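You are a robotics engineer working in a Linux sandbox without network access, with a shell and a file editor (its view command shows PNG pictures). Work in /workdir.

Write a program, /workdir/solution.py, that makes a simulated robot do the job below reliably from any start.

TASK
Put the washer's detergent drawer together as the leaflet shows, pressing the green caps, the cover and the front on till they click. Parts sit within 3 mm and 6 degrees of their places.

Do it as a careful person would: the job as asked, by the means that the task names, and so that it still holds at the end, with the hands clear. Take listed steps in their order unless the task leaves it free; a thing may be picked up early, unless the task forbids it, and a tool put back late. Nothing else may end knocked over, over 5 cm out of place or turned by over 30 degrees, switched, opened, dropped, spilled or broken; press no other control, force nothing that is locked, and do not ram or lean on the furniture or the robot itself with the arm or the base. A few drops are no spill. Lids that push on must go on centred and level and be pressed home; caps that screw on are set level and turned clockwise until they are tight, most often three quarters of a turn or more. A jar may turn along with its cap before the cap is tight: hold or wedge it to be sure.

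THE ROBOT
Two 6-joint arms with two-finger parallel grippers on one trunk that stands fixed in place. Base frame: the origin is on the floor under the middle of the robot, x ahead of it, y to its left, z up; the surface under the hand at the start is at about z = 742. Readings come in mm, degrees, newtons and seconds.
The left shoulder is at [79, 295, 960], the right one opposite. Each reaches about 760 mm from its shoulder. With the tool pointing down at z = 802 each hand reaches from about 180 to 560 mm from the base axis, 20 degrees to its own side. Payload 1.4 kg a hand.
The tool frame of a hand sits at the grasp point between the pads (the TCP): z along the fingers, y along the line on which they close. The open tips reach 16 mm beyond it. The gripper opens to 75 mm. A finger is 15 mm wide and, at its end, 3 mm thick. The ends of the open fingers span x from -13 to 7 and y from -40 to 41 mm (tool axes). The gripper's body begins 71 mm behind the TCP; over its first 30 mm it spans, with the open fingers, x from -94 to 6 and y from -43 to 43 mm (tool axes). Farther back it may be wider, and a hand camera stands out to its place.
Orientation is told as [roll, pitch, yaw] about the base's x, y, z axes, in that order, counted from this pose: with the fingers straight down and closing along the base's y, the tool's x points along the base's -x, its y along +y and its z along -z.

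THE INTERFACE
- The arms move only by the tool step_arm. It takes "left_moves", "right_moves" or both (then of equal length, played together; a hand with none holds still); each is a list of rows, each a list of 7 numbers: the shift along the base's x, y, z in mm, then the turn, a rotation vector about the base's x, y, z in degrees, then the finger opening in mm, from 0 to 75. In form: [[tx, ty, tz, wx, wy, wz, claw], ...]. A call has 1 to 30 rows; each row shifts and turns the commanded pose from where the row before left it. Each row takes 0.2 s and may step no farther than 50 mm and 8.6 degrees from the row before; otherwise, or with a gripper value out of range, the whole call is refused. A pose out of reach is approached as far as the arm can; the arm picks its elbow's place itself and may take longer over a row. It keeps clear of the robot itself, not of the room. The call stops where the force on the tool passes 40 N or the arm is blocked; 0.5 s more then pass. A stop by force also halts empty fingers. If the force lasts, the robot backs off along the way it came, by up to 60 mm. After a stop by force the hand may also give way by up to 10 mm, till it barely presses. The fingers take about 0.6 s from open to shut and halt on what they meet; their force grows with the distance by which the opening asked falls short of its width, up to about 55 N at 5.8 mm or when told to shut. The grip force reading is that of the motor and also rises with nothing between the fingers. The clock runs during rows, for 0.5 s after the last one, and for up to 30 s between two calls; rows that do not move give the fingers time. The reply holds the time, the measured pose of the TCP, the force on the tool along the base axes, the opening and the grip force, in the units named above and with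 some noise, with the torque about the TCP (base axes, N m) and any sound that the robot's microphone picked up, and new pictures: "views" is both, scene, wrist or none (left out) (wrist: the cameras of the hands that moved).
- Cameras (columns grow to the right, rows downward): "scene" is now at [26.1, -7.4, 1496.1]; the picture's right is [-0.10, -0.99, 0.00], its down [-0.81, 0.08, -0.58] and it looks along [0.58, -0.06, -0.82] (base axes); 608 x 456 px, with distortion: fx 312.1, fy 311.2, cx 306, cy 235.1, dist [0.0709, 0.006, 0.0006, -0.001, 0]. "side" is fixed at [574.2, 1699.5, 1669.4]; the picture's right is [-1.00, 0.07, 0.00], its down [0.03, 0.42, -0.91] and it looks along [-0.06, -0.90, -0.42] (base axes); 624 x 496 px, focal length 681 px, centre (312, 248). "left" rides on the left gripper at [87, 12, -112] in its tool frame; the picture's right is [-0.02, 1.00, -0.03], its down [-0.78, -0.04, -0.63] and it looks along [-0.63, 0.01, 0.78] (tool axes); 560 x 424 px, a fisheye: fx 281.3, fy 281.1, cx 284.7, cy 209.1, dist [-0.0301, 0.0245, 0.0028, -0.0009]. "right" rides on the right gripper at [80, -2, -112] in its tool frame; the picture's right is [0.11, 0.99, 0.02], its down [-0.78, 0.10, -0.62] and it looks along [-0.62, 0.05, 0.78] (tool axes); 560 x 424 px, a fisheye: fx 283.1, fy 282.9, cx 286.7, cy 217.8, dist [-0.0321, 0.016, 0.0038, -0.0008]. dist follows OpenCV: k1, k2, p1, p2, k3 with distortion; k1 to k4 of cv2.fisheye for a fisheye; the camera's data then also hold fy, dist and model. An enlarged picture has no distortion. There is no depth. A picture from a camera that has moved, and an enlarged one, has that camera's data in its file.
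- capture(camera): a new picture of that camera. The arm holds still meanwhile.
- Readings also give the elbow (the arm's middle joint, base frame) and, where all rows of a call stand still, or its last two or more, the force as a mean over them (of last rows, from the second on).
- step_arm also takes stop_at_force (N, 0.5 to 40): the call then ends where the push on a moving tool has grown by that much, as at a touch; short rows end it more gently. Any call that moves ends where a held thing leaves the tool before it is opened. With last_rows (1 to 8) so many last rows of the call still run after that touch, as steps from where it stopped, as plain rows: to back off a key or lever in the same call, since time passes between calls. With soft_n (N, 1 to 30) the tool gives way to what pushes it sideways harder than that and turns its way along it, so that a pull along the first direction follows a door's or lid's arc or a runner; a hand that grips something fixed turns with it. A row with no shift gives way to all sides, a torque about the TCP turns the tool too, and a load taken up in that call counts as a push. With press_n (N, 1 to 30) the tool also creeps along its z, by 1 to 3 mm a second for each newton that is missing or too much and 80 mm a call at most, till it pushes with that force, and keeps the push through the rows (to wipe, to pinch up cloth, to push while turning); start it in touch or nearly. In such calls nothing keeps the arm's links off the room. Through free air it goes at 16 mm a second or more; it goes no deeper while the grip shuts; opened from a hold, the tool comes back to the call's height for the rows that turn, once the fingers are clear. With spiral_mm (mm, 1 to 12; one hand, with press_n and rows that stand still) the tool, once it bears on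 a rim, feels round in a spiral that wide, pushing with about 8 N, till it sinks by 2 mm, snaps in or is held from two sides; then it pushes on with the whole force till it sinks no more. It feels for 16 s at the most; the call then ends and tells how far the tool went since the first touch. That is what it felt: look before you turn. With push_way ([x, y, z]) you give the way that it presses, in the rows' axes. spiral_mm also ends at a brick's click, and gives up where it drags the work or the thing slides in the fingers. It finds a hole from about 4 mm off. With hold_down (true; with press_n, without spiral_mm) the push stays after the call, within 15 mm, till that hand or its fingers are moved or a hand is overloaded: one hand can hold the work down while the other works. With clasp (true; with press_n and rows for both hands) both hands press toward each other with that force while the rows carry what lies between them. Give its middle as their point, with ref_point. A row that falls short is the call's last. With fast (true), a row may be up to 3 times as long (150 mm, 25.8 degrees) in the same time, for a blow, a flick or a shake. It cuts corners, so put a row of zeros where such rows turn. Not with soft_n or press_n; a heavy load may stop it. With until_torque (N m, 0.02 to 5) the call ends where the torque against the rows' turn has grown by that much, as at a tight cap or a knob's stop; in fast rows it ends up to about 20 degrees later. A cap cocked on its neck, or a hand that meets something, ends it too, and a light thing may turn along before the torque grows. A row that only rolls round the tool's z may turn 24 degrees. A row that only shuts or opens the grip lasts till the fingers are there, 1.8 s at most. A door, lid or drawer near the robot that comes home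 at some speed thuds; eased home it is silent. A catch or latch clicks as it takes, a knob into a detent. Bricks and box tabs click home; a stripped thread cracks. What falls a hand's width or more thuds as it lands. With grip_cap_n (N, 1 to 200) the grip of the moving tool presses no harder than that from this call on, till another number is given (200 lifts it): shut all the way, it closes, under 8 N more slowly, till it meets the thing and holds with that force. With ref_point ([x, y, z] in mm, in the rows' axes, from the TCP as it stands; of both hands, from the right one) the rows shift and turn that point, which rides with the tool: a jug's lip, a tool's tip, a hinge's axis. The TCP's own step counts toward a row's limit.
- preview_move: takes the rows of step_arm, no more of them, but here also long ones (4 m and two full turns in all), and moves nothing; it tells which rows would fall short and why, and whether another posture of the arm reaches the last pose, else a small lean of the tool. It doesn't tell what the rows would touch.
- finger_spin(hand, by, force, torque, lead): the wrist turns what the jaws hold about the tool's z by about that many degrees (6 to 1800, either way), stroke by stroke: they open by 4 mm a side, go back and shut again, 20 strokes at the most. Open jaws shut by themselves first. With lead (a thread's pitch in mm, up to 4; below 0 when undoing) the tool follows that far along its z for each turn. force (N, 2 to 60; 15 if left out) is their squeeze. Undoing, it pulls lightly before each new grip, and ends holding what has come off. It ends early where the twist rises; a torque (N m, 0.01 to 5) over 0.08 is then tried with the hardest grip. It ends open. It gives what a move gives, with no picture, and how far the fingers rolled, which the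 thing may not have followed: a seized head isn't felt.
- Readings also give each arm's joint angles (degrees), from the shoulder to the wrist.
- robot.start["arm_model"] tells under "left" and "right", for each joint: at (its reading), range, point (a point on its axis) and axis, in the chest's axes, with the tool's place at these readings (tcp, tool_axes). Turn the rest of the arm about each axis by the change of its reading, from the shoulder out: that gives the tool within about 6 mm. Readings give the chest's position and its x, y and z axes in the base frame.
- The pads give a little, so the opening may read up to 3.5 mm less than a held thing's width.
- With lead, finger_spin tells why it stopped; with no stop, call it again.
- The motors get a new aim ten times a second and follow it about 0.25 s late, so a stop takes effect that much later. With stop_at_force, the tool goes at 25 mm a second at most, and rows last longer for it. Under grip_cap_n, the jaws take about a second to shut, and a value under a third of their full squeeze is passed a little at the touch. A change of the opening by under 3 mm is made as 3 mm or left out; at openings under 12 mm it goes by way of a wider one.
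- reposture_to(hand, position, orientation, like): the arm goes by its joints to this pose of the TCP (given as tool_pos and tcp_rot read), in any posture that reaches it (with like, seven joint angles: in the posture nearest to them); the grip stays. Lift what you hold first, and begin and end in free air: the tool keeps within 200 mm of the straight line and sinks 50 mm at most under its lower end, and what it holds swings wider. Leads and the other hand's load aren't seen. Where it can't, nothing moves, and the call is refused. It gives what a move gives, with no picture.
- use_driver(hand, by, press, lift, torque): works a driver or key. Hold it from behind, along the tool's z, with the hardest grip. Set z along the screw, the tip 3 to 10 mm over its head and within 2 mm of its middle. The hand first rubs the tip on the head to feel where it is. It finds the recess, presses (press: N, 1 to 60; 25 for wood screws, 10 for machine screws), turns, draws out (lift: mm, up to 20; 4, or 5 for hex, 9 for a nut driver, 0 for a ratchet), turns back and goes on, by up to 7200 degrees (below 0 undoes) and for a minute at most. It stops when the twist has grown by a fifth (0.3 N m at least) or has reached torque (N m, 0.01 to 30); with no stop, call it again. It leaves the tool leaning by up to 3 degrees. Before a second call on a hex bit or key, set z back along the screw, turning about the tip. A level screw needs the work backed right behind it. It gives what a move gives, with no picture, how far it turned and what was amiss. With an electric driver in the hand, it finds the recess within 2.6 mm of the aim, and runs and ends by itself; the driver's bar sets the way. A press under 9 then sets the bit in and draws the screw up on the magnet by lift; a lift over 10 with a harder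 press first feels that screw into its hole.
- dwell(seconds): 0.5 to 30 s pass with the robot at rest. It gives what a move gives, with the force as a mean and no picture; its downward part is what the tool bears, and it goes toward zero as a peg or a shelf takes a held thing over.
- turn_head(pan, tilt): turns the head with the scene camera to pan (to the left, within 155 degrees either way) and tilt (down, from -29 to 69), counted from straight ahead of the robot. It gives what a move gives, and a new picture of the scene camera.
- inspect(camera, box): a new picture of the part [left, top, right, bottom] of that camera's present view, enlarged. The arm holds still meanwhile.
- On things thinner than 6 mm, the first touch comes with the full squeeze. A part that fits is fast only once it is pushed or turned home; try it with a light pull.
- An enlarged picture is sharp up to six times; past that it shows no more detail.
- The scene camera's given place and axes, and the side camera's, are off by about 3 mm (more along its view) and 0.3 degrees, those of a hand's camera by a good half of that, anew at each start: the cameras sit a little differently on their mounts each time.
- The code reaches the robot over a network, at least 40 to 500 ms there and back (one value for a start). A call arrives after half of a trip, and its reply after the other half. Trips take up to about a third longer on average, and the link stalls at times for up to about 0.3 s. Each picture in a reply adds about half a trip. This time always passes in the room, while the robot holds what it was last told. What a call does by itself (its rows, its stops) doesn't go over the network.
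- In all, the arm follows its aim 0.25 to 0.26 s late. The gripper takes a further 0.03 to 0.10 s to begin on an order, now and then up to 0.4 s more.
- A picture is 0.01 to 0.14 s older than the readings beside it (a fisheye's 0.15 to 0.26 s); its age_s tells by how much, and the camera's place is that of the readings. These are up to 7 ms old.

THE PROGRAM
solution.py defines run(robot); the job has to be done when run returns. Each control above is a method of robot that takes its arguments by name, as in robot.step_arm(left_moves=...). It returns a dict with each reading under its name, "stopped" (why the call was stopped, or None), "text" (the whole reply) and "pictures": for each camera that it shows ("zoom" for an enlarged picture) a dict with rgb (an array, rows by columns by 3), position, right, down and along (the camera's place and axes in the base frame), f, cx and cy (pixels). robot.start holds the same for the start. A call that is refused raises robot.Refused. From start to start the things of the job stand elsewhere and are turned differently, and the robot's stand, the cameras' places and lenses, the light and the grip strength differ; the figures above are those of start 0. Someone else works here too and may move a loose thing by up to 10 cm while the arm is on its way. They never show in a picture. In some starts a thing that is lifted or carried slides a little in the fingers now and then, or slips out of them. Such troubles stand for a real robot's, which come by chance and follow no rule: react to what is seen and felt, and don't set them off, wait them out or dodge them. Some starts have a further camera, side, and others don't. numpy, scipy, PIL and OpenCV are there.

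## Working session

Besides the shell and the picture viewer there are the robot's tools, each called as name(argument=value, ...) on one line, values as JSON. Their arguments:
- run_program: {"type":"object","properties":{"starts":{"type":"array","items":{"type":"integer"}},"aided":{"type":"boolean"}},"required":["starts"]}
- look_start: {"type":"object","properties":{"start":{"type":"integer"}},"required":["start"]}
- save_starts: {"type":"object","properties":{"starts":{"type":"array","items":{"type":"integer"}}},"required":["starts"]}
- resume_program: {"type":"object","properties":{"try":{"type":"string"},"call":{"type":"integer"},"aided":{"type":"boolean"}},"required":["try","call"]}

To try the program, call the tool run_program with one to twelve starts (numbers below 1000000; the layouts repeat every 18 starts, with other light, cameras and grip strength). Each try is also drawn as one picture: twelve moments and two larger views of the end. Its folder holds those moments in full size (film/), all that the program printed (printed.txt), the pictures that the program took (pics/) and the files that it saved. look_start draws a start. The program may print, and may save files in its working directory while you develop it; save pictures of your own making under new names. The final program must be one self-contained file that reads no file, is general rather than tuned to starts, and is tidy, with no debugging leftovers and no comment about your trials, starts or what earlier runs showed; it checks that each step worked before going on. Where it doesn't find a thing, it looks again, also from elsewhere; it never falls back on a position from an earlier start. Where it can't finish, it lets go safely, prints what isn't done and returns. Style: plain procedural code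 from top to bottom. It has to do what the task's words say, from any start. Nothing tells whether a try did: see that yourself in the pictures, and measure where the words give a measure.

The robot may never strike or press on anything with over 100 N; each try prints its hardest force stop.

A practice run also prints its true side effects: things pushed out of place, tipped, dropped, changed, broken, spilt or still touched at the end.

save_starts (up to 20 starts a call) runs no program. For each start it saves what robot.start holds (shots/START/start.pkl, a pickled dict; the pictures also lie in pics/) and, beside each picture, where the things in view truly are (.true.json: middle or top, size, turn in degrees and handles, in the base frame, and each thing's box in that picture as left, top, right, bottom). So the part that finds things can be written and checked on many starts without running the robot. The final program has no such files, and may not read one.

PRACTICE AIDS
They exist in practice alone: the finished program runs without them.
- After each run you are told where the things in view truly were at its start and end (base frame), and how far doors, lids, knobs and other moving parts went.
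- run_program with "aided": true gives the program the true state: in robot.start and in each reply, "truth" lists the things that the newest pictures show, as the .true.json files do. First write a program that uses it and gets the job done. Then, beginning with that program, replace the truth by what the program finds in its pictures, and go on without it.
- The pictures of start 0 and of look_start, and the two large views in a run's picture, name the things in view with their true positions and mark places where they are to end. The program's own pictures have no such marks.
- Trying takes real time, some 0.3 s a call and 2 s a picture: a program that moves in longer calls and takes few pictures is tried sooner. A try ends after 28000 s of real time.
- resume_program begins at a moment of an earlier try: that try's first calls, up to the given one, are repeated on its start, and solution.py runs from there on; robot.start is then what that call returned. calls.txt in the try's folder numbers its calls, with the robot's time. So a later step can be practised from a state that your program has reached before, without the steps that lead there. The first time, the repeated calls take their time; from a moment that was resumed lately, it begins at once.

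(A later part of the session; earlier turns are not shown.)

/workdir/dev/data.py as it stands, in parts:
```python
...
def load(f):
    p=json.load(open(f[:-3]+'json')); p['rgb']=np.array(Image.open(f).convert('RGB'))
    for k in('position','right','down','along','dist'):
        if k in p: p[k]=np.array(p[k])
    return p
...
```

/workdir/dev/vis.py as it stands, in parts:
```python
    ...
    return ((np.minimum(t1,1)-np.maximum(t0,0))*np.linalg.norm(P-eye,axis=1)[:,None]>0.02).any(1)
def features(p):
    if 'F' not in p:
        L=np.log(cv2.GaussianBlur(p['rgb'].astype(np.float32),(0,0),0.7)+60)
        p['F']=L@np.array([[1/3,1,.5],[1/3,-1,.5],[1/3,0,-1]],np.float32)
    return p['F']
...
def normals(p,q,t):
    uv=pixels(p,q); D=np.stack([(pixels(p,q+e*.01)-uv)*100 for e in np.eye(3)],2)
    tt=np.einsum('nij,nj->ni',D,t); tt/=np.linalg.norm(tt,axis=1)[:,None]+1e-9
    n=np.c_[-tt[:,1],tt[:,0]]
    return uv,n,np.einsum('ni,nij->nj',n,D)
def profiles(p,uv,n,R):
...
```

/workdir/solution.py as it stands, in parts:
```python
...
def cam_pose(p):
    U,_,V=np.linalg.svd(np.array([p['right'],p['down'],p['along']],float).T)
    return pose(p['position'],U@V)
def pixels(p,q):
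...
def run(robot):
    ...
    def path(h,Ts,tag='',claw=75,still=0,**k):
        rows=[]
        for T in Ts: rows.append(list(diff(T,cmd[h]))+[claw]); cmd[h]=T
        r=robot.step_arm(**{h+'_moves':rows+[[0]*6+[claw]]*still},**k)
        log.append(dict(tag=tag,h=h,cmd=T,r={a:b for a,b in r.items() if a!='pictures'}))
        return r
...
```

View /workdir/pics/a.png

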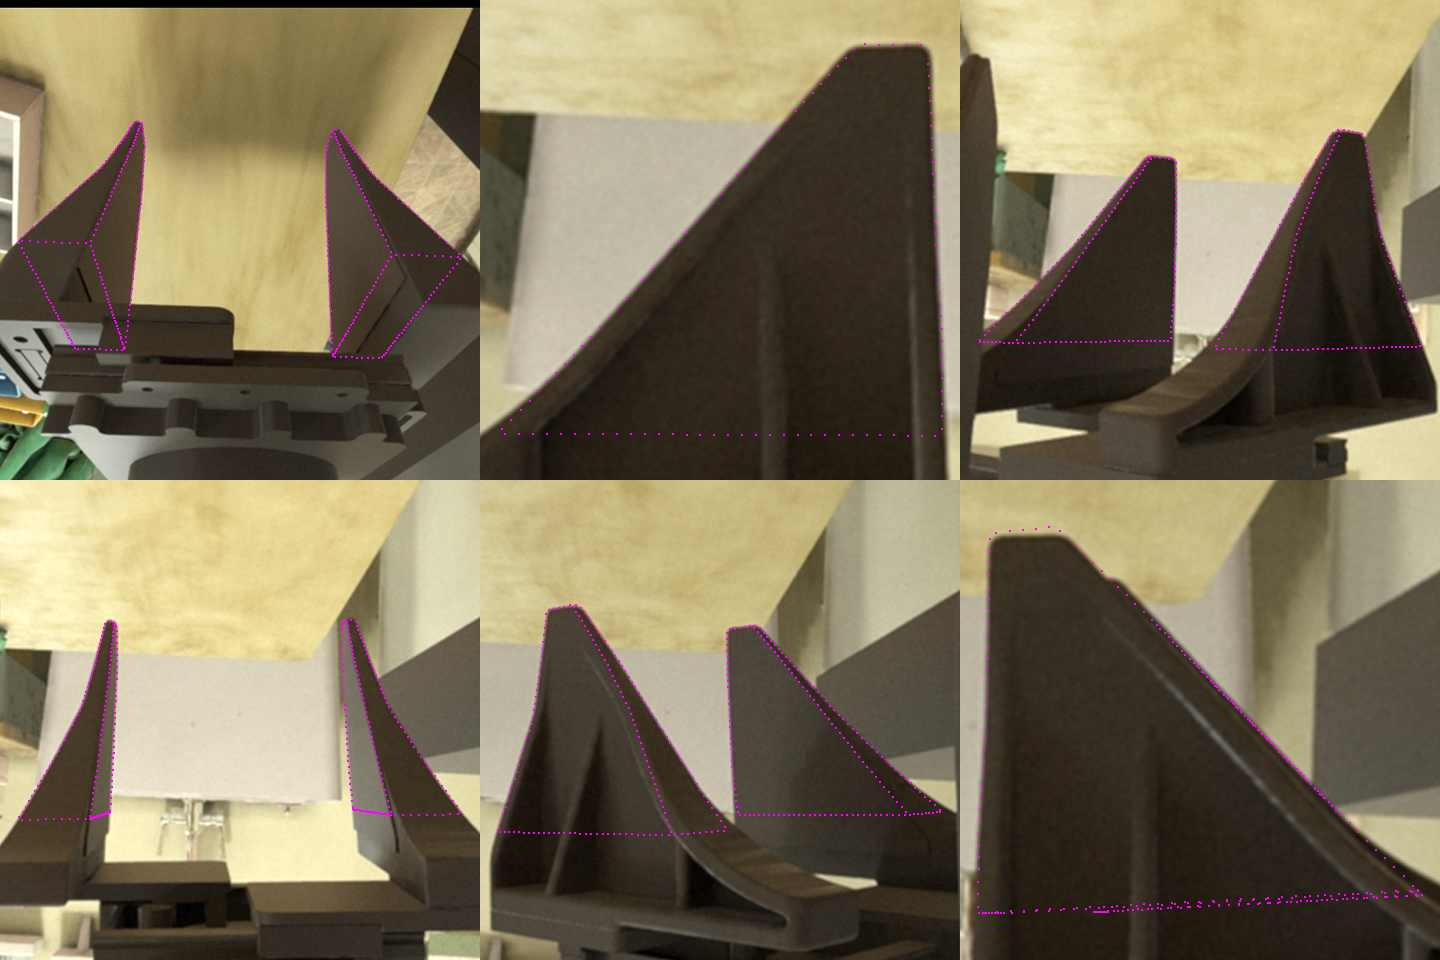

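View /workdir/pics/b.png

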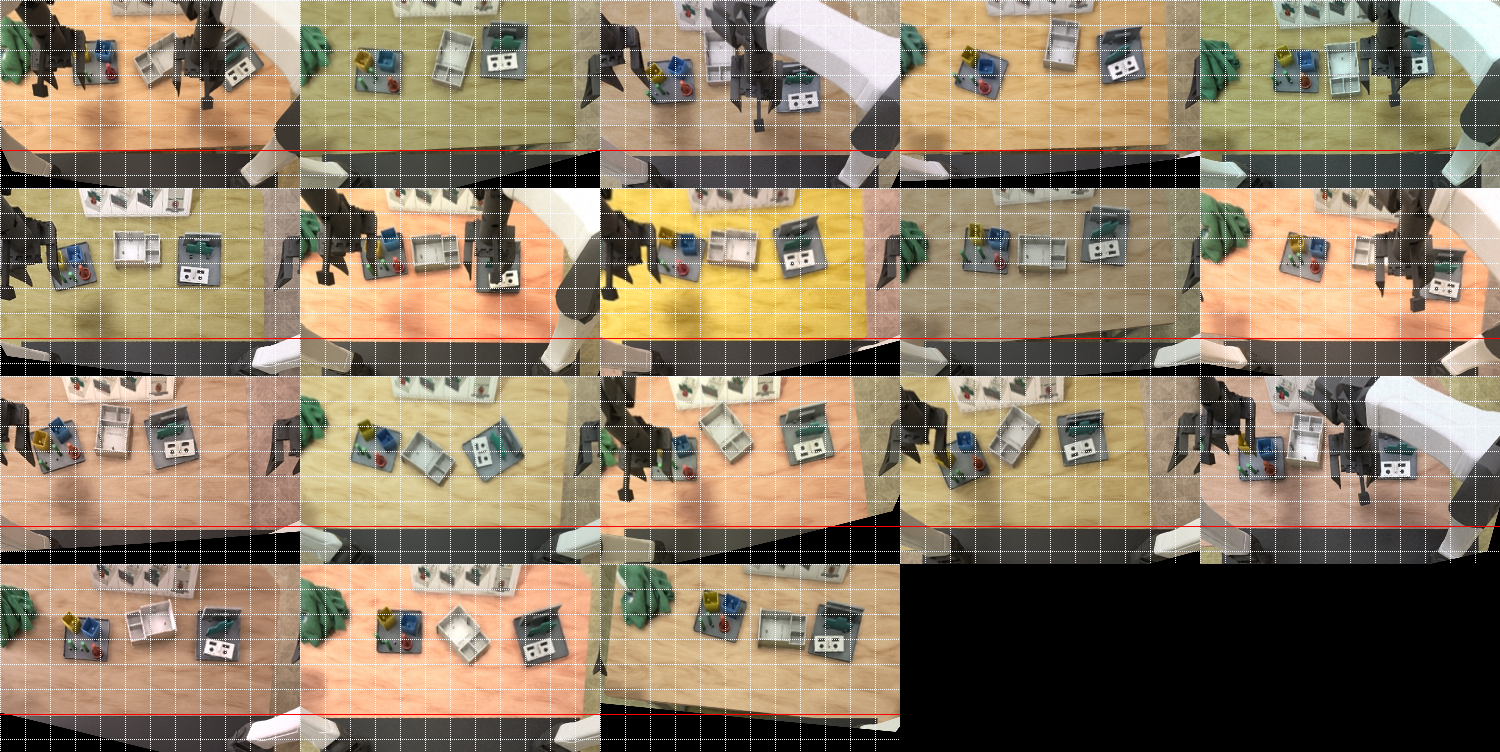

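```bash
cd /workdir
cat dev/par.json | python3 -c "
import json,sys
for k,v in json.load(sys.stdin).items(): print(k,' '.join(f'{a}={b:.2f}' for a,b in v.items()))"
mkdir -p src && cat > src/a_geo.py <<'EOF'
"""Put the washer's detergent drawer together.

Every part has a small solid model whose edges are fitted to enlarged pictures.
The shell is first set where both arms reach it. Then, in the leaflet's order, one
hand brings each part while the other hand's camera watches from the side.
Lengths are in mm, angles in degrees, and poses are 4 x 4 matrices.
"""
from functools import lru_cache
from itertools import product
from types import SimpleNamespace

import cv2
import numpy as np
from scipy.spatial import ConvexHull
from scipy.spatial.transform import Rotation

HANDS = ("left", "right")
OTHER = {"left": "right", "right": "left"}
DOWN = np.diag([-1.0, 1.0, -1.0])
S = SimpleNamespace()  # all that is known during one run


class Setback(Exception):
    """A step did not work out and has to be tried anew."""


# ---------------------------------------------------------------- poses

def rot(vector):
    return cv2.Rodrigues(np.radians(np.asarray(vector, float)))[0]


def pose(position=(0, 0, 0), axes=np.eye(3)):
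    T = np.eye(4)
    T[:3, :3], T[:3, 3] = axes, position
    return T


def turned(yaw, position=(0, 0, 0)):
    return pose(position, rot([0, 0, yaw]))


def inv(T):
    return pose(-T[:3, :3].T @ T[:3, 3], T[:3, :3].T)


def apply(T, points):
    return np.asarray(points, float) @ T[:3, :3].T + T[:3, 3]


def diff(A, B):
    """The shift and the rotation vector that take pose B to pose A."""
    turn = Rotation.from_matrix(A[:3, :3] @ B[:3, :3].T).as_rotvec(degrees=True)
    return np.r_[A[:3, 3] - B[:3, 3], turn]


def nudge(T, change):
    return pose(T[:3, 3] + change[:3], rot(change[3:6]) @ T[:3, :3])


def raised(T, height):
    return pose((0, 0, height)) @ T


def size(vector):
    return float(np.linalg.norm(vector))


def unit(vectors):
    return vectors / (np.linalg.norm(vectors, axis=-1, keepdims=True) + 1e-12)


def spread(shift, turn):
    """A pose's covariance from its standard deviations (one or three each)."""
    return np.diag(np.r_[np.ones(3) * shift, np.ones(3) * turn] ** 2)


EOF
cat > src/b_models.py <<'EOF'
# ---------------------------------------------------------------- shapes
# A shape is a list of convex solids, each given by its corners. A part's origin is the
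# middle of its foot; when it is in its place, its y axis points to the drawer's back.

def box(xs, ys, zs):
    return np.array(list(product(xs, ys, zs)), float)


def bevelled(xs, ys, zs, bevel):
    x, y, z = [(min(v) + bevel, max(v) - bevel) for v in (xs, ys, zs)]
    return np.vstack([box(xs, y, z), box(x, ys, z), box(x, y, zs)])


def plate(half_outline, ys):
    return np.vstack([box((-x, x), ys, [z]) for x, z in half_outline])


def lathe(x, y, profile, sides=24):
    a = np.arange(sides) * 2 * np.pi / sides
    return np.vstack([np.c_[x + r * np.cos(a), y + r * np.sin(a), 0 * a + z] for r, z in profile])


def tube(half_x, half_y, radius, section, steps):
    """A wall of the given cross-section round a rectangle with rounded corners."""
    cuts = []
    for k, (sx, sy) in enumerate(((1, 1), (-1, 1), (-1, -1), (1, -1))):
        for a in np.pi / 2 * (k + np.arange(steps + (half_x > radius)) / steps):
            cuts.append([(sx * (half_x - radius) + (radius + out) * np.cos(a),
                          sy * (half_y - radius) + (radius + out) * np.sin(a), z) for out, z in section])
    return [np.array(cuts[i - 1] + cuts[i]) for i in range(len(cuts))]


def shell_shape():
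    solids = [box((-57, 57), (-88, 91), (0, 3)), plate([(64, 0), (64, 46), (61.7, 50)], (-91, -88)),
              box((-57, 57), (88, 91), (0, 34)), box((-57, 57), (30, 33), (0, 34)),
              box((4, 7), (30, 91), (0, 34)), lathe(0, -60, [(3.85, 2), (3.85, 22.6), (3.05, 24.1)])]
    for s in (-1, 1):
        solids += [box((54 * s, 57 * s), (-88, 28), (0, 50)), box((54 * s, 57 * s), (28, 91), (0, 34))]
        for k in (-1, 1):
            solids.append(np.vstack([box((49 * s, 54 * s), (1.9 * k - 30, 5 * k - 30), (2, 43)),
                                     box((49 * s, 54 * s), (3.9 * k - 30, 5 * k - 30), [47])]))
    return solids


def cup_shape(half_x):
    section = [(-1.1, 0), (-0.2, 1.3), (0, 45.6), (-0.4, 46), (-1.5, 46), (-1.9, 45.6), (-2.1, 0)]
    return tube(half_x, 27.1, 4, section, 3) + [box((1.8 - half_x, half_x - 1.8), (-25.3, 25.3), (1, 2)),
                                                lathe(0, 10, [(3.8, 1), (3.8, 38.1), (3.2, 40.1)])]


def cap_shape():
    return [lathe(0, 0, [(7.3, 0), (7.4, 0.8), (7.4, 53.6), (6.6, 55.6)], 32)]


def sieve_shape():
    return tube(23.1, 23.1, 23.1, [(0, 0), (0, 11.8), (-2.8, 11.8), (-2.8, 0)], 10) + [
        lathe(0, 0, [(22, 0), (22, 2)]), lathe(0, 0, [(7.55, 1), (7.55, 57.8), (6.65, 60)], 32)]


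def gate_shape():
    return [plate([(51, 0), (53.5, 3), (53.5, 43.9)], (-1.5, 1.5)), plate([(20, 43.9), (16, 61.9)], (-1.5, 1.5))]


def cover_shape():
    """Its holes are drawn as very thin solids on the top."""
    solids = [box((-57, 57), (-30.6, 30.6), (0, 10.6)), bevelled((0.8, 5.2), (-17.7, 17.7), (8, 26.6), 0.6)]
    for x in (-25, 30.5):
        solids += [lathe(x, 10, [(8.75, 10.6), (8.75, 10.65)]), box((x - 14.7, x + 14.7), (-21.8, -8.2), (10.6, 10.65))]
    return solids


def front_shape():
    return [bevelled((-71, 71), (-2.9, 5.1), (0, 66), 1.3), bevelled((-30, 30), (-11.9, -1), (38, 46), 1.3),
            box((-70, 70), (4, 11.9), (50, 54)), box((58, 70), (4, 11.9), (0, 54)), box((-70, -58), (4, 11.9), (0, 54))]


def hand_shape(opening):
    """Fingers, gripper body, wrist and camera, in the tool frame."""
    sections = [(16, -5.2, 5.6, -0.1, 2.5), (0, -19.5, 6.2, 0, 4.8), (-15, -32, 6.5, 0.8, 8),
                (-30, -44.6, 6.7, 1.5, 14.3), (-45, -58, 6.3, 2.5, 21.4), (-62, -94, 6.3, 3, 35), (-78, -94, 6.3, 3, 35)]
    solids = [box((-94, 6), (-44, 44), (-101, -71)), lathe(-44, 0, [(33, -101), (40, -230)], 8),
              box((70, 100), (-18, 22), (-130, -100)), box((-20, 75), (-4, 10), (-123, -111))]
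    for s in (-1, 1):
        cuts = [box((x0, x1), (s * (opening / 2 + y0), s * (opening / 2 + y1)), [z]) for z, x0, x1, y0, y1 in sections]
        solids += [np.vstack(pair) for pair in zip(cuts, cuts[1:])]
    return solids


def distance_to(model, points):
    """How far each point lies outside the model (below zero: inside)."""
    heights = points @ model.planes[:, :3].T + model.planes[:, 3]
    return np.maximum.reduceat(heights, model.first, axis=1).min(1)


def build(solids, step=2.0):
    """A model: the solids' face planes, and points along their outer edges.

    A row of its edges holds a point, the edge's direction, the normals of the two faces,
    a weight, and -1 at a hole or else 1."""
    planes, first, rows = [], [], []
    for corners in solids:
        hull = ConvexHull(corners)
        first.append(sum(map(len, planes)))
        planes.append(np.unique(hull.equations.round(6), axis=0))
        solid = 1 if np.ptp(corners[:, 2]) > 0.1 else -1
        for (face, k), neighbour in np.ndenumerate(hull.neighbors):
            n1, n2 = hull.equations[[face, neighbour], :3]
            if neighbour > face and n1 @ n2 < 0.9999:
                a, b = corners[np.delete(hull.simplices[face], k)]
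                count = max(1, round(size(b - a) / step))
                rest = np.r_[unit(b - a), n1, n2, min(1, size(b - a) / step), solid]
                rows.append(np.c_[a + np.outer(np.arange(count) + 0.5, b - a) / count, np.tile(rest, (count, 1))])
    edges = np.vstack(rows)
    model = SimpleNamespace(planes=np.vstack(planes), first=np.array(first), corners=np.vstack(solids))
    points, n1, n2 = edges[:, :3], edges[:, 6:9], edges[:, 9:12]
    cosine = np.sum(n1 * n2, 1, keepdims=True)
    probes = [0.02 * unit(a - cosine * b) - 0.001 * b for a, b in ((n1, n2), (n2, n1))]
    model.edges = edges[np.all([distance_to(model, points + s * p) > 0 for p in probes for s in (1, -1)], 0)]
    cloud = np.vstack([model.corners, points])
    model.cloud = cloud[np.unique(np.round(cloud / 7), axis=0, return_index=True)[1]]
    model.bounds = np.array([model.corners.min(0), model.corners.max(0)])
    return model


@lru_cache(None)
def hand_model(opening, with_camera=True):
    solids = hand_shape(opening)
    model = build(solids if with_camera else solids[:2] + solids[4:])
    model.edges = model.edges[model.edges[:, 2] > -42]
    return model


# ---------------------------------------------------------------- parts
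# hue: the range of its colour (None: white or grey); turns: the turns about z that leave it alike;
# twins: turns that look nearly alike; hand: the hand that fits it; on, seat: what it goes on, and
# where; entry: how far above the seat it first meets that; clicks: it has to be pressed home;
# holds: for each way to grip it the middle of the pads, the axis on which they close, its width
# there, and how far the fingers may lean sideways.

def part(shape, hue, holds, turns=(0,), twins=(), hand=None, on="shell", seat=None, entry=0, clicks=False):
    return SimpleNamespace(model=build(shape), hue=hue, holds=holds, turns=turns, twins=twins,
                           hand=hand, on=on, seat=seat, entry=entry, clicks=clicks)


ROUND = tuple(range(0, 360, 15))
PARTS = {
    "shell": part(shell_shape(), None, twins=(180,),
                  holds=[((55.5, 0, 32), 0, 3, 5), ((-55.5, 0, 32), 0, 3, 5), ((-24, 31.5, 20), 1, 3, 5)]),
    "softener cup": part(cup_shape(28.6), (180, 250), twins=(90, 180, 270), hand="left", seat=(-25, 60.5, 3), entry=31,
                         holds=[((0, 0, 40), 1, 54.2, 5), ((0, 0, 38), 0, 57.2, 5)]),
    "bleach cup": part(cup_shape(23.1), (30, 80), twins=(90, 180, 270), hand="left", seat=(30.5, 60.5, 3), entry=31,
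                       holds=[((0, 0, 40), 1, 54.2, 5), ((0, 0, 38), 0, 46.2, 5)]),
    "first cap": part(cap_shape(), (85, 160), turns=ROUND, hand="left", on="softener cup", seat=(0, 10, 6), entry=34,
                      clicks=True, holds=[((0, 0, 46), 1, 15, 5)]),
    "second cap": part(cap_shape(), (85, 160), turns=ROUND, hand="left", on="bleach cup", seat=(0, 10, 6), entry=34,
                       clicks=True, holds=[((0, 0, 46), 1, 15, 5)]),
    "cover": part(cover_shape(), None, twins=(180,), hand="right", seat=(0, 60.5, 41.4), entry=16, clicks=True,
                  holds=[((3, 0, 19.5), 0, 4.6, 5)]),
    "sieve": part(sieve_shape(), (-30, 22), turns=ROUND, hand="left", seat=(0, -60, 3), entry=21,
                  holds=[((0, 0, 49), 1, 15, 5)]),
    "gate": part(gate_shape(), (140, 205), turns=(0, 180), hand="right", seat=(0, -30, 3), entry=47,
                 holds=[((0, 0, 50), 1, 3, 25)]),
    "front": part(front_shape(), None, twins=(180,), hand="right", seat=(0, -96.5, 0), entry=50, clicks=True,
                  holds=[((0, 1.1, 61.5), 1, 8, 30)]),
}
STEPS = list(PARTS)[1:]


EOF
cat > src/c_vision.py <<'EOF'
# ---------------------------------------------------------------- fitting a model to a picture
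# A body is (model, its pose in the camera's frame, scale). A change of a body has seven
# numbers: shift, rotation vector, and growth in percent.

def camera_pose(picture):
    u, _, v = np.linalg.svd(np.array([picture["right"], picture["down"], picture["along"]], float).T)
    return pose(picture["position"], u @ v)


def pixels(picture, points):
    """Where points of the camera's frame appear in its picture."""
    points = np.atleast_2d(points)
    x, y = points[:, :2].T / np.maximum(points[:, 2], 1e-3)
    k = picture.get("dist")
    if picture.get("model") == "fisheye":
        r = np.hypot(x, y) + 1e-12
        t = np.arctan(r)
        gain = t * np.polyval([k[3], k[2], k[1], k[0], 1], t * t) / r
        x, y = x * gain, y * gain
    elif k is not None:
        r = x * x + y * y
        gain = np.polyval([k[4], k[1], k[0], 1], r) + 2 * k[2] * y + 2 * k[3] * x
        x, y = x * gain + k[3] * r, y * gain + k[2] * r
    return np.stack([picture["f"] * x + picture["cx"], picture.get("fy", picture["f"]) * y + picture["cy"]], 1)


def features(picture):
    """Brightness and two colour differences, on a roughly logarithmic scale."""
    if "features" not in picture:
        light = np.log(cv2.GaussianBlur(np.asarray(picture["rgb"], np.float32), (0, 0), 0.7) + 60)
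        picture["features"] = light @ np.float32([[1 / 3, 1, 0.5], [1 / 3, -1, 0.5], [1 / 3, 0, -1]])
    return picture["features"]


def hidden(body, points):
    """Which points of the camera's frame the body hides."""
    model, M, scale = body
    back = inv(M)
    at_point = (apply(back, points) / scale @ model.planes[:, :3].T + model.planes[:, 3]).astype(np.float32)
    fall = at_point - (model.planes[:, :3] @ back[:3, 3] / scale + model.planes[:, 3]).astype(np.float32)
    fall[np.abs(fall) < 1e-6] = 1e-6
    crossing = at_point / fall
    enters = np.maximum.reduceat(np.where(fall > 0, crossing, 0), model.first, axis=1)
    leaves = np.minimum.reduceat(np.where(fall < 0, crossing, 1), model.first, axis=1)
    return (np.minimum(leaves, 1) - np.maximum(enters, 0)).max(1) * np.linalg.norm(points, axis=1) > 0.02


def visible_edges(picture, body, others=(), most=900):
    """The body's edges that show in the picture, their points, and which of them are outlines."""
    model, M, scale = body
    edges = model.edges
    sight = inv(M)[:3, 3] / scale - edges[:, :3]
    n1, n2 = edges[:, 6:9], edges[:, 9:12]
    faces1, faces2 = np.sum(sight * n1, 1) > 0, np.sum(sight * n2, 1) > 0
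    outline = faces1 != faces2
    points = apply(M, edges[:, :3] * scale)
    uv = pixels(picture, points)
    inside = (points[:, 2] > 10) & np.all((uv > 3) & (uv < np.array(picture["rgb"].shape[1::-1]) - 4), 1)
    keep = np.flatnonzero(inside & (outline | faces1 & (np.sum(n1 * n2, 1) < 0.65)))
    keep = keep[::len(keep) // most + 1]
    for blocker in (body, *others):
        keep = keep[~hidden(blocker, points[keep])]
    return edges[keep], points[keep], outline[keep]


def project_edges(picture, points, directions):
    """Edge points in the picture, their normals there, and how a shift moves them along these."""
    uv = pixels(picture, points)
    slope = np.stack([(pixels(picture, points + axis * 0.01) - uv) * 100 for axis in np.eye(3)], 2)
    normal = unit(np.einsum("nij,nj->ni", slope, directions))[:, ::-1] * [-1, 1]
    return uv, normal, np.einsum("ni,nij->nj", normal, slope)


def scan_edges(picture, body, others, reach):
    """Seek steps of colour across each visible edge, up to reach pixels to either side."""
    edges, points, outline = visible_edges(picture, body, others, 900 if reach < 8 else 450)
    if len(edges) < 12:
        return None
    M = body[1]
    uv, normal, gain = project_edges(picture, points, edges[:, 3:6] @ M[:3, :3].T)
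    offsets = np.arange(-reach - 1, reach + 1.01, 0.5)
    line = uv[:, None] - 0.5 + normal[:, None] * offsets[:, None]
    along = (normal[:, ::-1] * [1, -1])[:, None]
    colour = np.mean([cv2.remap(features(picture), (line + k * along).astype(np.float32), None, cv2.INTER_CUBIC,
                                borderMode=cv2.BORDER_REPLICATE) for k in (-1.5, 0, 1.5)], 0)
    steps = colour[:, 2:] - colour[:, :-2]
    height = np.linalg.norm(steps, axis=2)
    a, b, c = height[:, :-2], height[:, 1:-1], height[:, 2:]
    peak = (b > a) & (b >= c)
    # Of two faces that meet, the one that looks more upward is the brighter.
    between = (edges[:, 6:9] - edges[:, 9:12]) @ M[:3, :3].T
    upward = between @ camera_pose(picture)[2, :3]
    brighter = np.sign(np.sum(between * gain, 1) * upward) * (np.abs(upward) > 0.3) * ~outline * edges[:, 13]
    peak &= steps[:, 1:-1, 0] * brighter[:, None] >= 0
    lever = points - M[:3, 3]
    return SimpleNamespace(J=np.c_[gain, np.radians(np.cross(lever, gain)), np.sum(gain * lever, 1) / 100],
                           offset=offsets[2:-2] + 0.25 * peak * (a - c) / np.minimum(a - 2 * b + c, -1e-9),
                           strength=peak * b * b / (b * b + 0.025 ** 2) * edges[:, 12:13],
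                           total=edges[:, 12].sum(), per_mm=np.median(np.linalg.norm(gain, axis=1)))


def match(scan, change, width):
    """Pair each edge with its nearest step: the normal equations and the share of edges found."""
    width = width * np.hypot(1.0, 0.25 * scan.per_mm)
    likely = scan.strength * np.exp(-0.5 * ((scan.offset - (scan.J @ change)[:, None]) / width) ** 2)
    best = np.arange(len(likely)), likely.argmax(1)
    weighted = scan.J.T * likely[best] / (1.5 + (0.4 * scan.per_mm) ** 2)
    return weighted @ scan.J, weighted @ scan.offset[best], likely[best].sum() / scan.total


def sway(scan, doubt):
    """By how many pixels the edges may be off."""
    return np.sqrt(np.mean(np.sum(scan.J @ doubt * scan.J, 1)))


def best_change(scan, doubt):
    """Search by annealed sampling for the change that lays the most edges on steps of colour."""
    J, strength = scan.J.astype(np.float32), scan.strength.astype(np.float32)
    count, length = strength.shape
    firmness, stiffness = np.linalg.inv(doubt), scan.J.T @ scan.J / count
    changes = S.rng.multivariate_normal(np.zeros(7), doubt, 3000, method="cholesky")
    changes[0] = 0
    for blur in np.geomspace(max(sway(scan, doubt) / 4, 1), 0.7, 9):
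        score = np.minimum(cv2.GaussianBlur(strength, (int(blur * 6) * 2 + 1, 1), blur * 2) * blur * 5,
                           cv2.dilate(strength, np.ones((1, int(blur * 4) * 2 + 1))))
        score[:, [0, -1]] = 0
        cells = np.clip((changes.astype(np.float32) @ J.T * 2 + length / 2).astype(np.int32), 0, length - 1)
        merit = score.ravel()[cells + np.arange(count) * length].mean(1) - 0.002 * np.sum(changes @ firmness * changes, 1)
        best = changes[np.argsort(-merit)[:40]]
        scatter = np.linalg.inv(4 * stiffness / blur ** 2 + 4 * firmness)
        changes = np.vstack([best, np.repeat(best, 25, 0)
                             + S.rng.multivariate_normal(np.zeros(7), scatter, 1000, method="cholesky")])
    return best[0]


def fit(picture, body, doubt, others=(), tries=1):
    """Fit a body whose change has the covariance doubt. Gives (share of edges found, body)."""
    model, guess, scale = body
    firmness = np.linalg.inv(doubt)

    def changed(change):
        return model, nudge(guess, change), scale + change[6] / 100

    best = 0.0, body
    first = scan_edges(picture, body, others, 1)
    for attempt in range(tries if first else 0):
        total = S.rng.multivariate_normal(np.zeros(7), doubt, method="cholesky") * min(attempt, 1)
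        for share in (1, 0.1, 0, 0):
            scan = scan_edges(picture, changed(total), others, int(min(70, 5 + 2.5 * sway(first, doubt * share))))
            if scan is None:
                break
            if share:
                total = total + best_change(scan, doubt * share)
                continue
            change = np.zeros(7)
            for width in (1.6, 1.3, 1, 1):
                H, g, found = match(scan, change, width)
                change = np.linalg.solve(H + firmness, g - firmness @ total)
            total = total + change
        else:
            best = max(best, (found, changed(total)), key=lambda result: result[0])
        if best[0] > 0.75:
            break
    return best


def coloured(picture, hue):
    """The pixels that may belong to a part of this hue."""
    hsv = cv2.cvtColor(cv2.GaussianBlur(np.asarray(picture["rgb"], np.float32) / 255, (0, 0), 1), cv2.COLOR_RGB2HSV)
    if hue is None:
        return hsv[..., 1] < 0.33
    return ((hsv[..., 0] - hue[0]) % 360 < hue[1] - hue[0]) & (hsv[..., 1] > 0.33)


def edge_maps(picture, hue):
    """For eight directions: how strong an edge of this hue lies near each second pixel."""
    gx, gy = (cv2.Sobel(features(picture), cv2.CV_32F, *order) / 8 for order in ((1, 0), (0, 1)))
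    steps = np.array([np.sum((gx * np.cos(a) + gy * np.sin(a)) ** 2, 2) for a in np.arange(8) * np.pi / 8], np.float32)
    near = cv2.dilate(coloured(picture, hue).astype(np.uint8), np.ones((3, 3)))
    maps = steps / (steps + 0.035 ** 2) * (steps > 0.85 * steps.max(0)) * near
    return np.array([cv2.GaussianBlur(cv2.dilate(m, np.ones((3, 3))), (0, 0), 0.8)[::2, ::2] for m in maps])


def sweep(picture, name, stances, cells):
    """Slide a part's edges over the picture, in each stance and round each cell (x, y) of the table.

    Gives the best few world poses."""
    model, eye = PARTS[name].model, camera_pose(picture)
    reach = int(16 * picture["f"] / (eye[2, 3] - S.table)) + 1
    maps = np.pad(edge_maps(picture, PARTS[name].hue), ((0, 0), (reach, reach), (reach, reach)))
    windows = np.lib.stride_tricks.sliding_window_view(maps, (2 * reach + 1,) * 2, (1, 2))
    busy = cv2.blur(maps.max(0), (int(size(np.ptp(model.bounds, axis=0)) / 32 * reach),) * 2)[reach:-reach, reach:-reach]
    hits = []
    for x, y in cells:
        u, v = (pixels(picture, apply(inv(eye), (x, y, S.table + 25)))[0] / 2).astype(int)
        if not (0 <= v < busy.shape[0] and 0 <= u < busy.shape[1] and busy[v, u] > 0.05):
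            continue
        for stance in stances:
            T = pose((x, y, 0)) @ stance
            M = inv(eye) @ T
            edges, points, _ = visible_edges(picture, (model, M, S.scale), most=130)
            if len(edges) < 25:
                continue
            uv, normal, _ = project_edges(picture, points, edges[:, 3:6] @ M[:3, :3].T)
            direction = np.round(np.arctan2(normal[:, 1], normal[:, 0]) * 8 / np.pi).astype(int) % 8
            score = windows[direction, (uv[:, 1] / 2).astype(int), (uv[:, 0] / 2).astype(int)].mean(0)
            row, column = np.unravel_index(score.argmax(), score.shape)
            middle = points.mean(0)
            was = eye[:3, :3] @ middle
            now = eye[:3, :3] @ (middle + np.array([column - reach, row - reach, 0]) * 2 * middle[2] / picture["f"])
            hits.append((score.max(), pose(now * was[2] / now[2] - was) @ T))
    chosen = []
    for _, T in sorted(hits, key=lambda hit: -hit[0])[:150]:
        if len(chosen) < 8 and all(size(diff(T, other)) > 14 for other in chosen):
            chosen.append(T)
    return chosen


EOF
cat > src/d_arm.py <<'EOF'
# ---------------------------------------------------------------- the arms
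# Joint angles here are: swing, shoulder (from upright), elbow (from straight), wrist pitch,
# wrist side tilt and roll. "Motor" poses are as the robot reads them, all others are true poses.

def motor_pose(reply, hand):
    turn = Rotation.from_euler("xyz", reply[hand + "_tcp_rot"], degrees=True).as_matrix()
    return pose(reply[hand + "_tool_pos"], turn @ DOWN)


def new_arm(start, hand):
    model = start["arm_model"][hand]
    point, axis = np.array(model["point"]), np.array(model["axis"])
    wrist = point[5] + axis[5] * (axis[5] @ (point[4] - point[5]))
    return SimpleNamespace(base=np.r_[point[0, :2], point[1, 2]] + start["chest position"],
                           offset=size(point[1, :2] - point[0, :2]),
                           links=(size(point[3] - point[1]), size(point[4] - point[3]), size(wrist - point[4])),
                           tool=np.array(model["tool_axes"]) @ (model["tcp"] - wrist),
                           aim=motor_pose(start, hand), read=motor_pose(start, hand),
                           claw=75, opening=start[hand + "_opening"], holds=None, sightings=[], weights=None)


def joint_angles(hand, T):
    """The joint angles for a tool pose; beyond reach, those of the stretched arm."""
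    arm = S.arms[hand]
    upper, fore, last = arm.links
    wrist = T[:3, 3] - T[:3, :3] @ arm.tool - arm.base
    swing = np.arctan2(wrist[1], wrist[0])
    R = rot([0, 0, -np.degrees(swing)]) @ T[:3, :3]
    pitch = np.arctan2(R[0, 2], R[2, 2]) % (2 * np.pi)
    out = np.hypot(wrist[0], wrist[1]) - arm.offset - last * np.sin(pitch)
    up = wrist[2] - last * np.cos(pitch)
    elbow = np.arccos(np.clip((out ** 2 + up ** 2 - upper ** 2 - fore ** 2) / (2 * upper * fore), -1, 1))
    shoulder = np.arctan2(out, up) - np.arctan2(fore * np.sin(elbow), upper + fore * np.cos(elbow))
    return np.degrees([swing, shoulder, elbow, pitch - shoulder - elbow,
                       -np.arcsin(np.clip(R[1, 2], -1, 1)), np.arctan2(R[1, 0], R[1, 1])])


def joint_room(q):
    """How far the nearest joint is from the end of its useful range."""
    return min(np.min(q - [-120, -60, 18, -70, -80, -114]), np.min([120, 112, 155, 98, 80, 114] - q))


def chain(hand, q):
    """The tool's pose at these joint angles, and how it changes with each of them."""
    arm = S.arms[hand]
    links = [arm.base, (arm.offset, 0, 0), *[(0, 0, length) for length in arm.links], (0, 0, 0)]
    T, axes, points = np.eye(4), [], []
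    for link, axis, angle in zip(links, np.eye(3)[[2, 1, 1, 1, 0, 2]], q):
        T = T @ pose(link, rot(axis * angle))
        axes.append(T[:3, :3] @ axis)
        points.append(T[:3, 3])
    T = T @ pose(arm.tool)
    return T, np.r_[np.radians(np.cross(axes, T[:3, 3] - points)).T, np.transpose(axes)]


def posture(hand, T):
    """What the error of a motor pose depends on: fixed offsets, and sag and play in the joints."""
    q = joint_angles(hand, T)
    J = chain(hand, q)[1]
    fixed = np.hstack([J * [1.2, 1.2, 1.5, 2, 2, 2], np.sqrt(spread(5, 0.4)),
                       np.kron(np.eye(2), T[:3, :3]) @ np.sqrt(spread(2, 0.7))])
    return SimpleNamespace(q=q, fixed=fixed, sag=J * 0.4, play=J @ J.T * 0.15 ** 2 + spread(0.3, 0.05))


def likeness(a, b):
    return a.fixed @ b.fixed.T + a.sag @ b.sag.T * np.exp(-0.5 * np.sum((a.q - b.q) ** 2) / 60 ** 2)


def learn_error(hand, true, doubt):
    """Note where a hand was seen to be. Its reading's error is learnt as a Gaussian process."""
    arm = S.arms[hand]
    new = posture(hand, arm.read)
    new.error, new.noise = diff(true, arm.read), new.play + doubt
    arm.sightings = [old for old in arm.sightings if size(old.q - new.q) > 4][-40:] + [new]
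    arm.weights = np.linalg.inv(np.block([[likeness(a, b) + (a.noise if a is b else 0) for b in arm.sightings]
                                          for a in arm.sightings]))


def reading_error(hand, T):
    """The expected error of a motor pose, and its covariance."""
    arm, here = S.arms[hand], posture(hand, T)
    doubt = likeness(here, here) + here.play
    if not arm.sightings:
        return np.zeros(6), doubt
    shared = np.hstack([likeness(here, old) for old in arm.sightings])
    doubt = doubt - shared @ arm.weights @ shared.T
    last = arm.sightings[-1]
    shared[:, -6:] += last.noise * np.exp(-0.5 * np.sum((here.q - last.q) ** 2) / 25 ** 2)
    return shared @ arm.weights @ np.concatenate([old.error for old in arm.sightings]), (doubt + doubt.T) / 2


def for_motors(hand, T):
    """The motor pose at which the tool truly is at T."""
    return nudge(T, -reading_error(hand, nudge(T, -reading_error(hand, T)[0]))[0])


def where(name):
    """The world pose of a part, a hand or a camera."""
    if name == "world":
        return np.eye(4)
    parent, relative = S.frames[name]
    return where(parent) @ relative


def attach(name, parent):
    S.frames[name] = parent, inv(where(parent)) @ where(name)


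def take_readings(reply):
    for hand, arm in S.arms.items():
        arm.read, arm.opening = motor_pose(reply, hand), reply[hand + "_opening"]
        S.frames[hand] = "world", nudge(arm.read, reading_error(hand, arm.read)[0])
    S.clicks += "click" in reply["text"].lower()


def drive(hand, aims, pace=40, still=1, may_stop=False, **options):
    """Send a hand through these motor poses, by at most pace mm a row."""
    arm, rows = S.arms[hand], []
    for aim in aims:
        change = diff(aim, arm.aim)
        count = int(max(size(change[:3]) / pace, size(change[3:]) / 8)) + 1
        rows += [[*map(float, change / count), float(arm.claw)]] * count
        arm.aim = aim
    rows += [[0, 0, 0, 0, 0, 0, float(arm.claw)]] * still
    for first in range(0, len(rows), 30):
        reply = S.robot.step_arm(**{hand + "_moves": rows[first:first + 30]}, **options)
        take_readings(reply)
        if reply["stopped"]:
            arm.aim = arm.read
            if may_stop:
                break
            raise Setback(f"the {hand} hand was stopped: {reply['stopped']}")
    return reply


def shift(hand, goal, pace=8, **options):
    """A short straight move. The arm's present lag behind its aim is kept."""
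    arm = S.arms[hand]
    return drive(hand, [nudge(arm.aim, diff(for_motors(hand, goal), arm.read))], pace, **options)


def swing_path(hand, start, goal):
    """Poses from start to goal along even joint motion that doesn't dip below the straight line."""
    q0, q1 = joint_angles(hand, start), joint_angles(hand, goal)
    count = int(max(np.abs(q1 - q0).max() / 6, size(diff(goal, start)[:3]) / 28)) + 2
    path = []
    for share in (1 - np.cos(np.linspace(0, np.pi, count + 1)[1:-1])) / 2:
        T = chain(hand, q0 + share * (q1 - q0))[0]
        path.append(raised(T, max(0, start[2, 3] + share * (goal[2, 3] - start[2, 3]) - T[2, 3])))
    return path + [goal]


def load_cloud(hand):
    """Points of a hand and of what it holds, in the tool frame."""
    arm = S.arms[hand]
    clouds = [hand_model(round(arm.opening)).cloud]
    if arm.holds:
        clouds.append(apply(S.frames[arm.holds][1], PARTS[arm.holds].model.cloud * S.scale))
    return np.vstack(clouds)


def aloft(hand, T, height):
    """T, raised until the hand and its load are at least this high above the table."""
    return raised(T, max(0, S.table + height - apply(T, load_cloud(hand))[:, 2].min()))


def travel(hand, goal, height=95):
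    """Rise to this height above the table, swing over, and come down on the goal."""
    arm = S.arms[hand]
    if size(diff(goal, where(hand))) < 7:
        return
    up, over, down = (for_motors(hand, T) for T in (aloft(hand, where(hand), height), aloft(hand, goal, height), goal))
    for aims, pace in (([up], 14), (swing_path(hand, up, over), 45), ([down], 14)):
        if size(diff(aims[-1], arm.aim)) > 6 or aims[-1] is down:
            drive(hand, aims, pace)
    if size(diff(arm.aim, arm.read)) > 25:
        arm.aim = arm.read
        raise Setback(f"the {hand} hand did not arrive")


def set_claw(hand, opening, **options):
    S.arms[hand].claw = min(75, opening)
    return drive(hand, [], still=4, **options)


def park(hand):
    """Take a hand to its own side, out of the scene camera's view of the work."""
    base = S.arms[hand].base
    side = np.sign(base[1])
    travel(hand, turned(60 * side, base + [90, 220 * side, -10]) @ pose(axes=DOWN), 130)


EOF
cat > src/e_look.py <<'EOF'
# ---------------------------------------------------------------- looking

SEEN = 0.5  # the share of a part's edges that must be found in a hand camera's picture
FOUND = 0.66  # and in the scene camera's


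def zoom(camera, points, margin=10):
    """An enlarged picture that shows these world points with a margin in mm."""
    lens = S.lenses[camera]
    local = apply(inv(where(camera + " camera")), points)
    uv = pixels(lens, local[local[:, 2] > 10])
    frame = np.array(lens["rgb"].shape[1::-1])
    half = np.ptp(uv, axis=0) / 2 + margin * lens["f"] / np.median(np.linalg.norm(local, axis=1))
    shape = frame / frame[0] if camera == "scene" else np.ones(2)
    half = np.clip(np.max(half / shape), frame[0] / 12, 170) * shape
    middle = np.clip((uv.min(0) + uv.max(0)) / 2, half, frame - half)
    reply = S.robot.inspect(camera=camera, box=[int(v) for v in np.r_[middle - half, middle + half]])
    return dict(reply["pictures"]["zoom"])


def corners_of(name, T=None):
    return apply(where(name) if T is None else T, PARTS[name].model.corners * S.scale)


def middle_of(name, T=None):
    return apply(where(name) if T is None else T, PARTS[name].model.bounds.mean(0) * S.scale)


def known_parts():
    return [name for name in PARTS if name in S.frames]


def body_in(camera, name):
    M = inv(where(camera + " camera")) @ where(name)
    if name in HANDS:
        return hand_model(round(S.arms[name].opening), name != camera), M, 1.0
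    return PARTS[name].model, M, S.scale


def blockers(camera, name):
    """The other bodies that may hide some of this one from the camera."""
    def cone(body):
        middle = apply(body[1], body[0].bounds.mean(0) * body[2])
        ratio = size(np.ptp(body[0].bounds, axis=0)) / 2 / size(middle)
        return unit(middle), np.arcsin(ratio) if ratio < 1 else np.pi

    axis, angle = cone(body_in(camera, name))
    bodies = [body_in(camera, other) for other in (*HANDS, *known_parts()) if other != name]
    return [body for body in bodies if np.arccos(min(1, cone(body)[0] @ axis)) < angle + cone(body)[1]]


def usual_doubt(name):
    """How far a frame may have strayed against its parent since it was last seen."""
    parent = S.frames[name][0]
    if name in HANDS:
        return 2 * reading_error(name, S.arms[name].read)[1]
    if name not in PARTS:
        return spread(0.02, 0.005)
    if parent in HANDS:
        return spread((2.5, 1, 2.5), (2.5, 4, 1.5))
    if parent == "world":
        return spread((1.5, 1.5, 0.7), (0.3, 0.3, 1))
    return spread((0.5, 0.5, 1), 0.7)


def relation(nodes, a, b):
    """How b's pose in a's frame, and the scale, change with the world poses of the nodes."""
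    J = np.zeros((7, 6 * len(nodes) + 1))
    J[6, -1] = 1
    back = where(a)[:3, :3].T
    for name, sign in ((a, -1), (b, 1)):
        if name != "world":
            k = 6 * nodes.index(name)
            J[:6, k:k + 6] = sign * np.kron(np.eye(2), back)
            if name == a:
                J[:3, k + 3:k + 6] = back @ np.radians(np.cross(np.eye(3), where(b)[:3, 3] - where(a)[:3, 3]))
    return J


def adjust(nodes, ties):
    """Move the nodes to agree best with all ties, and give their covariance.

    A tie is (a, b, pose of b in a, scale, H, g): normal equations for a change from that pose."""
    for _ in range(3):
        normal, pull = 0, 0
        for a, b, relative, scale, H, g in ties:
            J = relation(nodes, a, b)
            change = np.r_[diff(inv(where(a)) @ where(b), relative), 100 * (S.scale - scale)]
            normal, pull = normal + J.T @ H @ J, pull + J.T @ (g - H @ change)
        step = np.linalg.solve(normal, pull)
        moved = {name: nudge(where(name), step[6 * k:6 * k + 6]) for k, name in enumerate(nodes)}
        for name in nodes:
            parent = S.frames[name][0]
            S.frames[name] = parent, inv(moved.get(parent, np.eye(4))) @ moved[name]
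        S.scale += step[-1] / 100
    return np.linalg.inv(normal)


def with_growth(doubt, percent=0.001):
    full = np.diag(np.full(7, float(percent) ** 2))
    full[:6, :6] = doubt
    return full


def register(pictures, names, doubts=None, growth=0.001):
    """Fit the named bodies in all pictures at once, and update them and the hands.

    Gives for each the best share of its edges that a picture showed."""
    nodes = []
    for name in [camera + " camera" for camera in pictures] + list(names):
        while name != "world" and name not in nodes:
            nodes.append(name)
            name = S.frames[name][0]
    priors = []
    for name in nodes:
        doubt = with_growth(doubts[name] if name in (doubts or {}) else usual_doubt(name), growth * len(nodes) ** 0.5)
        priors.append((S.frames[name][0], name, S.frames[name][1], S.scale, np.linalg.inv(doubt), np.zeros(7)))
    ties, shares = {}, {}

    def tie(camera, name, body, width):
        scan = scan_edges(pictures[camera], body, blockers(camera, name), 6)
        if scan:
            H, g, shares[camera, name] = match(scan, np.zeros(7), width)
            ties[camera, name] = camera + " camera", name, body[1], body[2], H, g

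    covariance = adjust(nodes, priors)
    for _, name, camera in product(range(len(pictures)), names, pictures):
        if (camera, name) not in ties:
            J = relation(nodes, camera + " camera", name)
            doubt = J @ covariance @ J.T + with_growth(spread(0.7, 0.4))
            found, body = fit(pictures[camera], body_in(camera, name), doubt, blockers(camera, name),
                              int(np.clip(np.trace(doubt[:3, :3]) ** 0.5, 2, 12)))
            if found > SEEN:
                tie(camera, name, body, 1)
                covariance = adjust(nodes, priors + list(ties.values()))
    for width in (1.5, 1, 1):
        for camera, name in list(ties):
            tie(camera, name, body_in(camera, name), width)
        covariance = adjust(nodes, priors + list(ties.values()))
    for hand in {camera for camera, name in ties if camera in HANDS and name in PARTS and S.frames[name][0] != camera}:
        k = 6 * nodes.index(hand)
        learn_error(hand, where(hand), covariance[k:k + 6, k:k + 6])
    return {name: max(shares.get((camera, name), 0) for camera in pictures) for name in names}


def resting(name, axes, floor):
    """A part with these axes, its middle over the origin and its lowest point at this height."""
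    T = pose(axes=axes)
    return pose((*-middle_of(name, T)[:2], floor - corners_of(name, T)[:, 2].min())) @ T


def fit_in_scene(picture, name, T, doubt, growth=0.001):
    """Fit a part near a world pose in a picture of the scene camera: (share found, pose, scale)."""
    eye = where("scene camera")
    back = np.kron(np.eye(2), eye[:3, :3].T)
    others = [body_in("scene", other) for other in known_parts()
              if other != name and size(middle_of(other) - middle_of(name, T)) < 150]
    found, (_, M, scale) = fit(picture, (PARTS[name].model, inv(eye) @ T, S.scale),
                               with_growth(back @ doubt @ back.T, growth), others)
    return found, eye @ M, scale


def confirm(name, T, doubt, growth=0.001):
    """Look closely with the scene camera for a part near T; note its pose if it is there."""
    picture = zoom("scene", corners_of(name, T), 20)
    fits = [fit_in_scene(picture, name, T @ turned(turn), doubt, growth) for turn in (0, 0, *PARTS[name].twins)]
    found, T, scale = max(fits, key=lambda result: result[0])
    if found > FOUND:
        S.frames[name], S.scale = ("world", T), scale
    return found > FOUND


def survey_pictures():
    """Overlapping enlarged pictures of all the table that the hands can reach."""
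    return {y: zoom("scene", box((220, 720), (y - 230, y + 230), [S.table + 20]), 0) for y in (0, 360, -360)}


def search(name, pictures, rise=2.0, growth=0.001):
    """Seek a part all over the table."""
    spec = PARTS[name]
    step = min(12, 700 / size(np.ptp(spec.model.bounds, axis=0)))
    yaws = [0] if spec.turns is ROUND else np.arange(0, 360 / len(spec.turns), step)
    stances = [resting(name, rot([0, 0, yaw]), S.table + 2) for yaw in yaws]
    doubt = spread((rise + 2, rise + 2, rise), (0.3, 0.3, 4))
    taken = [middle_of(other) for other in known_parts() if other not in (name, "shell")]
    fits = []
    for y, picture in pictures.items():
        for T in sweep(picture, name, stances, product(range(230, 740, 60), range(y - 150, y + 151, 60))):
            if all(size(middle_of(name, T) - middle) > 12 for middle in taken):
                fits.append(fit_in_scene(picture, name, T, doubt, growth))
    fits.sort(key=lambda result: -result[0])
    return any(confirm(name, T, doubt, growth) for found, T, _ in fits[:3] if found > 0.55)


def locate(name, rise=2.0, growth=0.001):
    """Find a loose part with the scene camera: where it was last, or else anywhere."""
    for hand in HANDS:
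        park(hand)
    if name in S.frames and confirm(name, where(name), spread((rise + 2, rise + 2, rise), (0.3, 0.3, 3)), growth):
        return
    S.frames.pop(name, None)
    if not search(name, survey_pictures(), rise, growth):
        raise Setback(f"the {name} was not found")


def free_table(without):
    """A function that tells how far points (x, y) lie from anything that isn't bare table."""
    picture = zoom("scene", box((170, 620), (-350, 350), [S.table]), 0)
    xs, ys = np.arange(170, 620, 2), np.arange(-350, 350, 2)
    eye = inv(where("scene camera"))
    grid = pixels(picture, apply(eye, box(xs, ys, [S.table]))).reshape(len(xs), len(ys), 2).astype(np.float32)
    colour = cv2.GaussianBlur(features(picture), (0, 0), 1)
    top = cv2.remap(colour, grid, None, cv2.INTER_LINEAR)
    unlike = top - np.median(top[30:130], (0, 1))
    edge = np.hypot(*(np.linalg.norm(g, axis=2) for g in np.gradient(top, axis=(0, 1))))
    taken = (np.linalg.norm(unlike * [0.4, 1, 1], axis=2) > 0.17) | (edge > 0.07)
    ignored = np.zeros(colour.shape[:2], np.uint8)
    cv2.fillConvexPoly(ignored, cv2.convexHull(pixels(picture, apply(eye, corners_of(without))).astype(np.int32)), 1)
    taken &= cv2.dilate(cv2.remap(ignored, grid, None, cv2.INTER_NEAREST), np.ones((11, 11))) == 0
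    taken[[0, -1]] = taken[:, [0, -1]] = True
    room = 2 * cv2.distanceTransform((~taken).astype(np.uint8), cv2.DIST_L2, 5)

    def room_at(points):
        cells = np.clip((np.atleast_2d(points)[:, :2] - [xs[0], ys[0]]) / 2, 0, np.array(room.shape) - 1).astype(int)
        return room[cells[:, 0], cells[:, 1]].min()

    return room_at


EOF
```

```text
shell W=56.96 t=3.06 H=50.00 Hs=50.00 Hb=34.00 yb=91.00 yf=-91.00 tf=3.13 Wf=63.75 cf=2.20 cz=4.11 yd=30.03 td=3.11 ys=27.96 xd=5.51 tx=3.07 yr=-29.88 g=2.00 tr=3.00 xr=49.09 Hr=47.00 dr=4.00 cr=2.00 yp=-59.92 rp=3.84 Hp=24.20 rp2=3.04
blue hx=28.57 hy=27.04 H=46.03 t=1.89 r=4.05 py=10.07 px=0.00 rp=3.82 Hp=40.10 rp2=3.19 cb=0.97 cz=1.56 tp=0.22
yellow hx=23.01 hy=27.15 H=46.03 t=1.90 r=4.07 py=9.91 px=-0.00 rp=3.80 Hp=40.14 rp2=3.24 cb=1.15 cz=0.96 tp=0.29
cap r=7.50 H=55.58 rt=6.56 ct=2.01 rb=7.30 cb=0.84
sieve R=23.20 t=2.82 h=11.76 r=7.60 H=60.01 rt=6.68 ct=2.29
gate hx=53.50 t=1.51 H=61.86 Hs=43.77 x1=20.00 x2=16.03 cx=2.53 cz=3.03
cover hx=57.05 hy=30.64 h=10.57 H=26.56 x1=-24.95 x2=30.53 yh=10.01 rh=8.76 wx=14.71 w0=-21.79 w1=-8.18 xh=3.04 th=2.22 y0=-17.74 y1=17.65
front hx=71.01 y0=-11.90 y1=-2.90 y2=5.10 y3=11.90 H=66.00 Hb=54.00 Hu=50.00 xc=57.82 hw=29.58 z0=38.00 z1=46.00 zc=1.12 xo=69.99 c=1.30
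fingers z0=16.00 xb0=5.63 xb1=6.15 xb2=6.50 xb3=6.82 xb4=6.17 xa0=-5.23 xa1=-19.53 xa2=-32.05 xa3=-44.62 xa4=-57.80 t0=2.54 t1=4.83 t2=8.01 t3=14.29 t4=21.42 y0=-0.17 y1=0.00 y2=0.77 y3=1.47 y4=2.52
```

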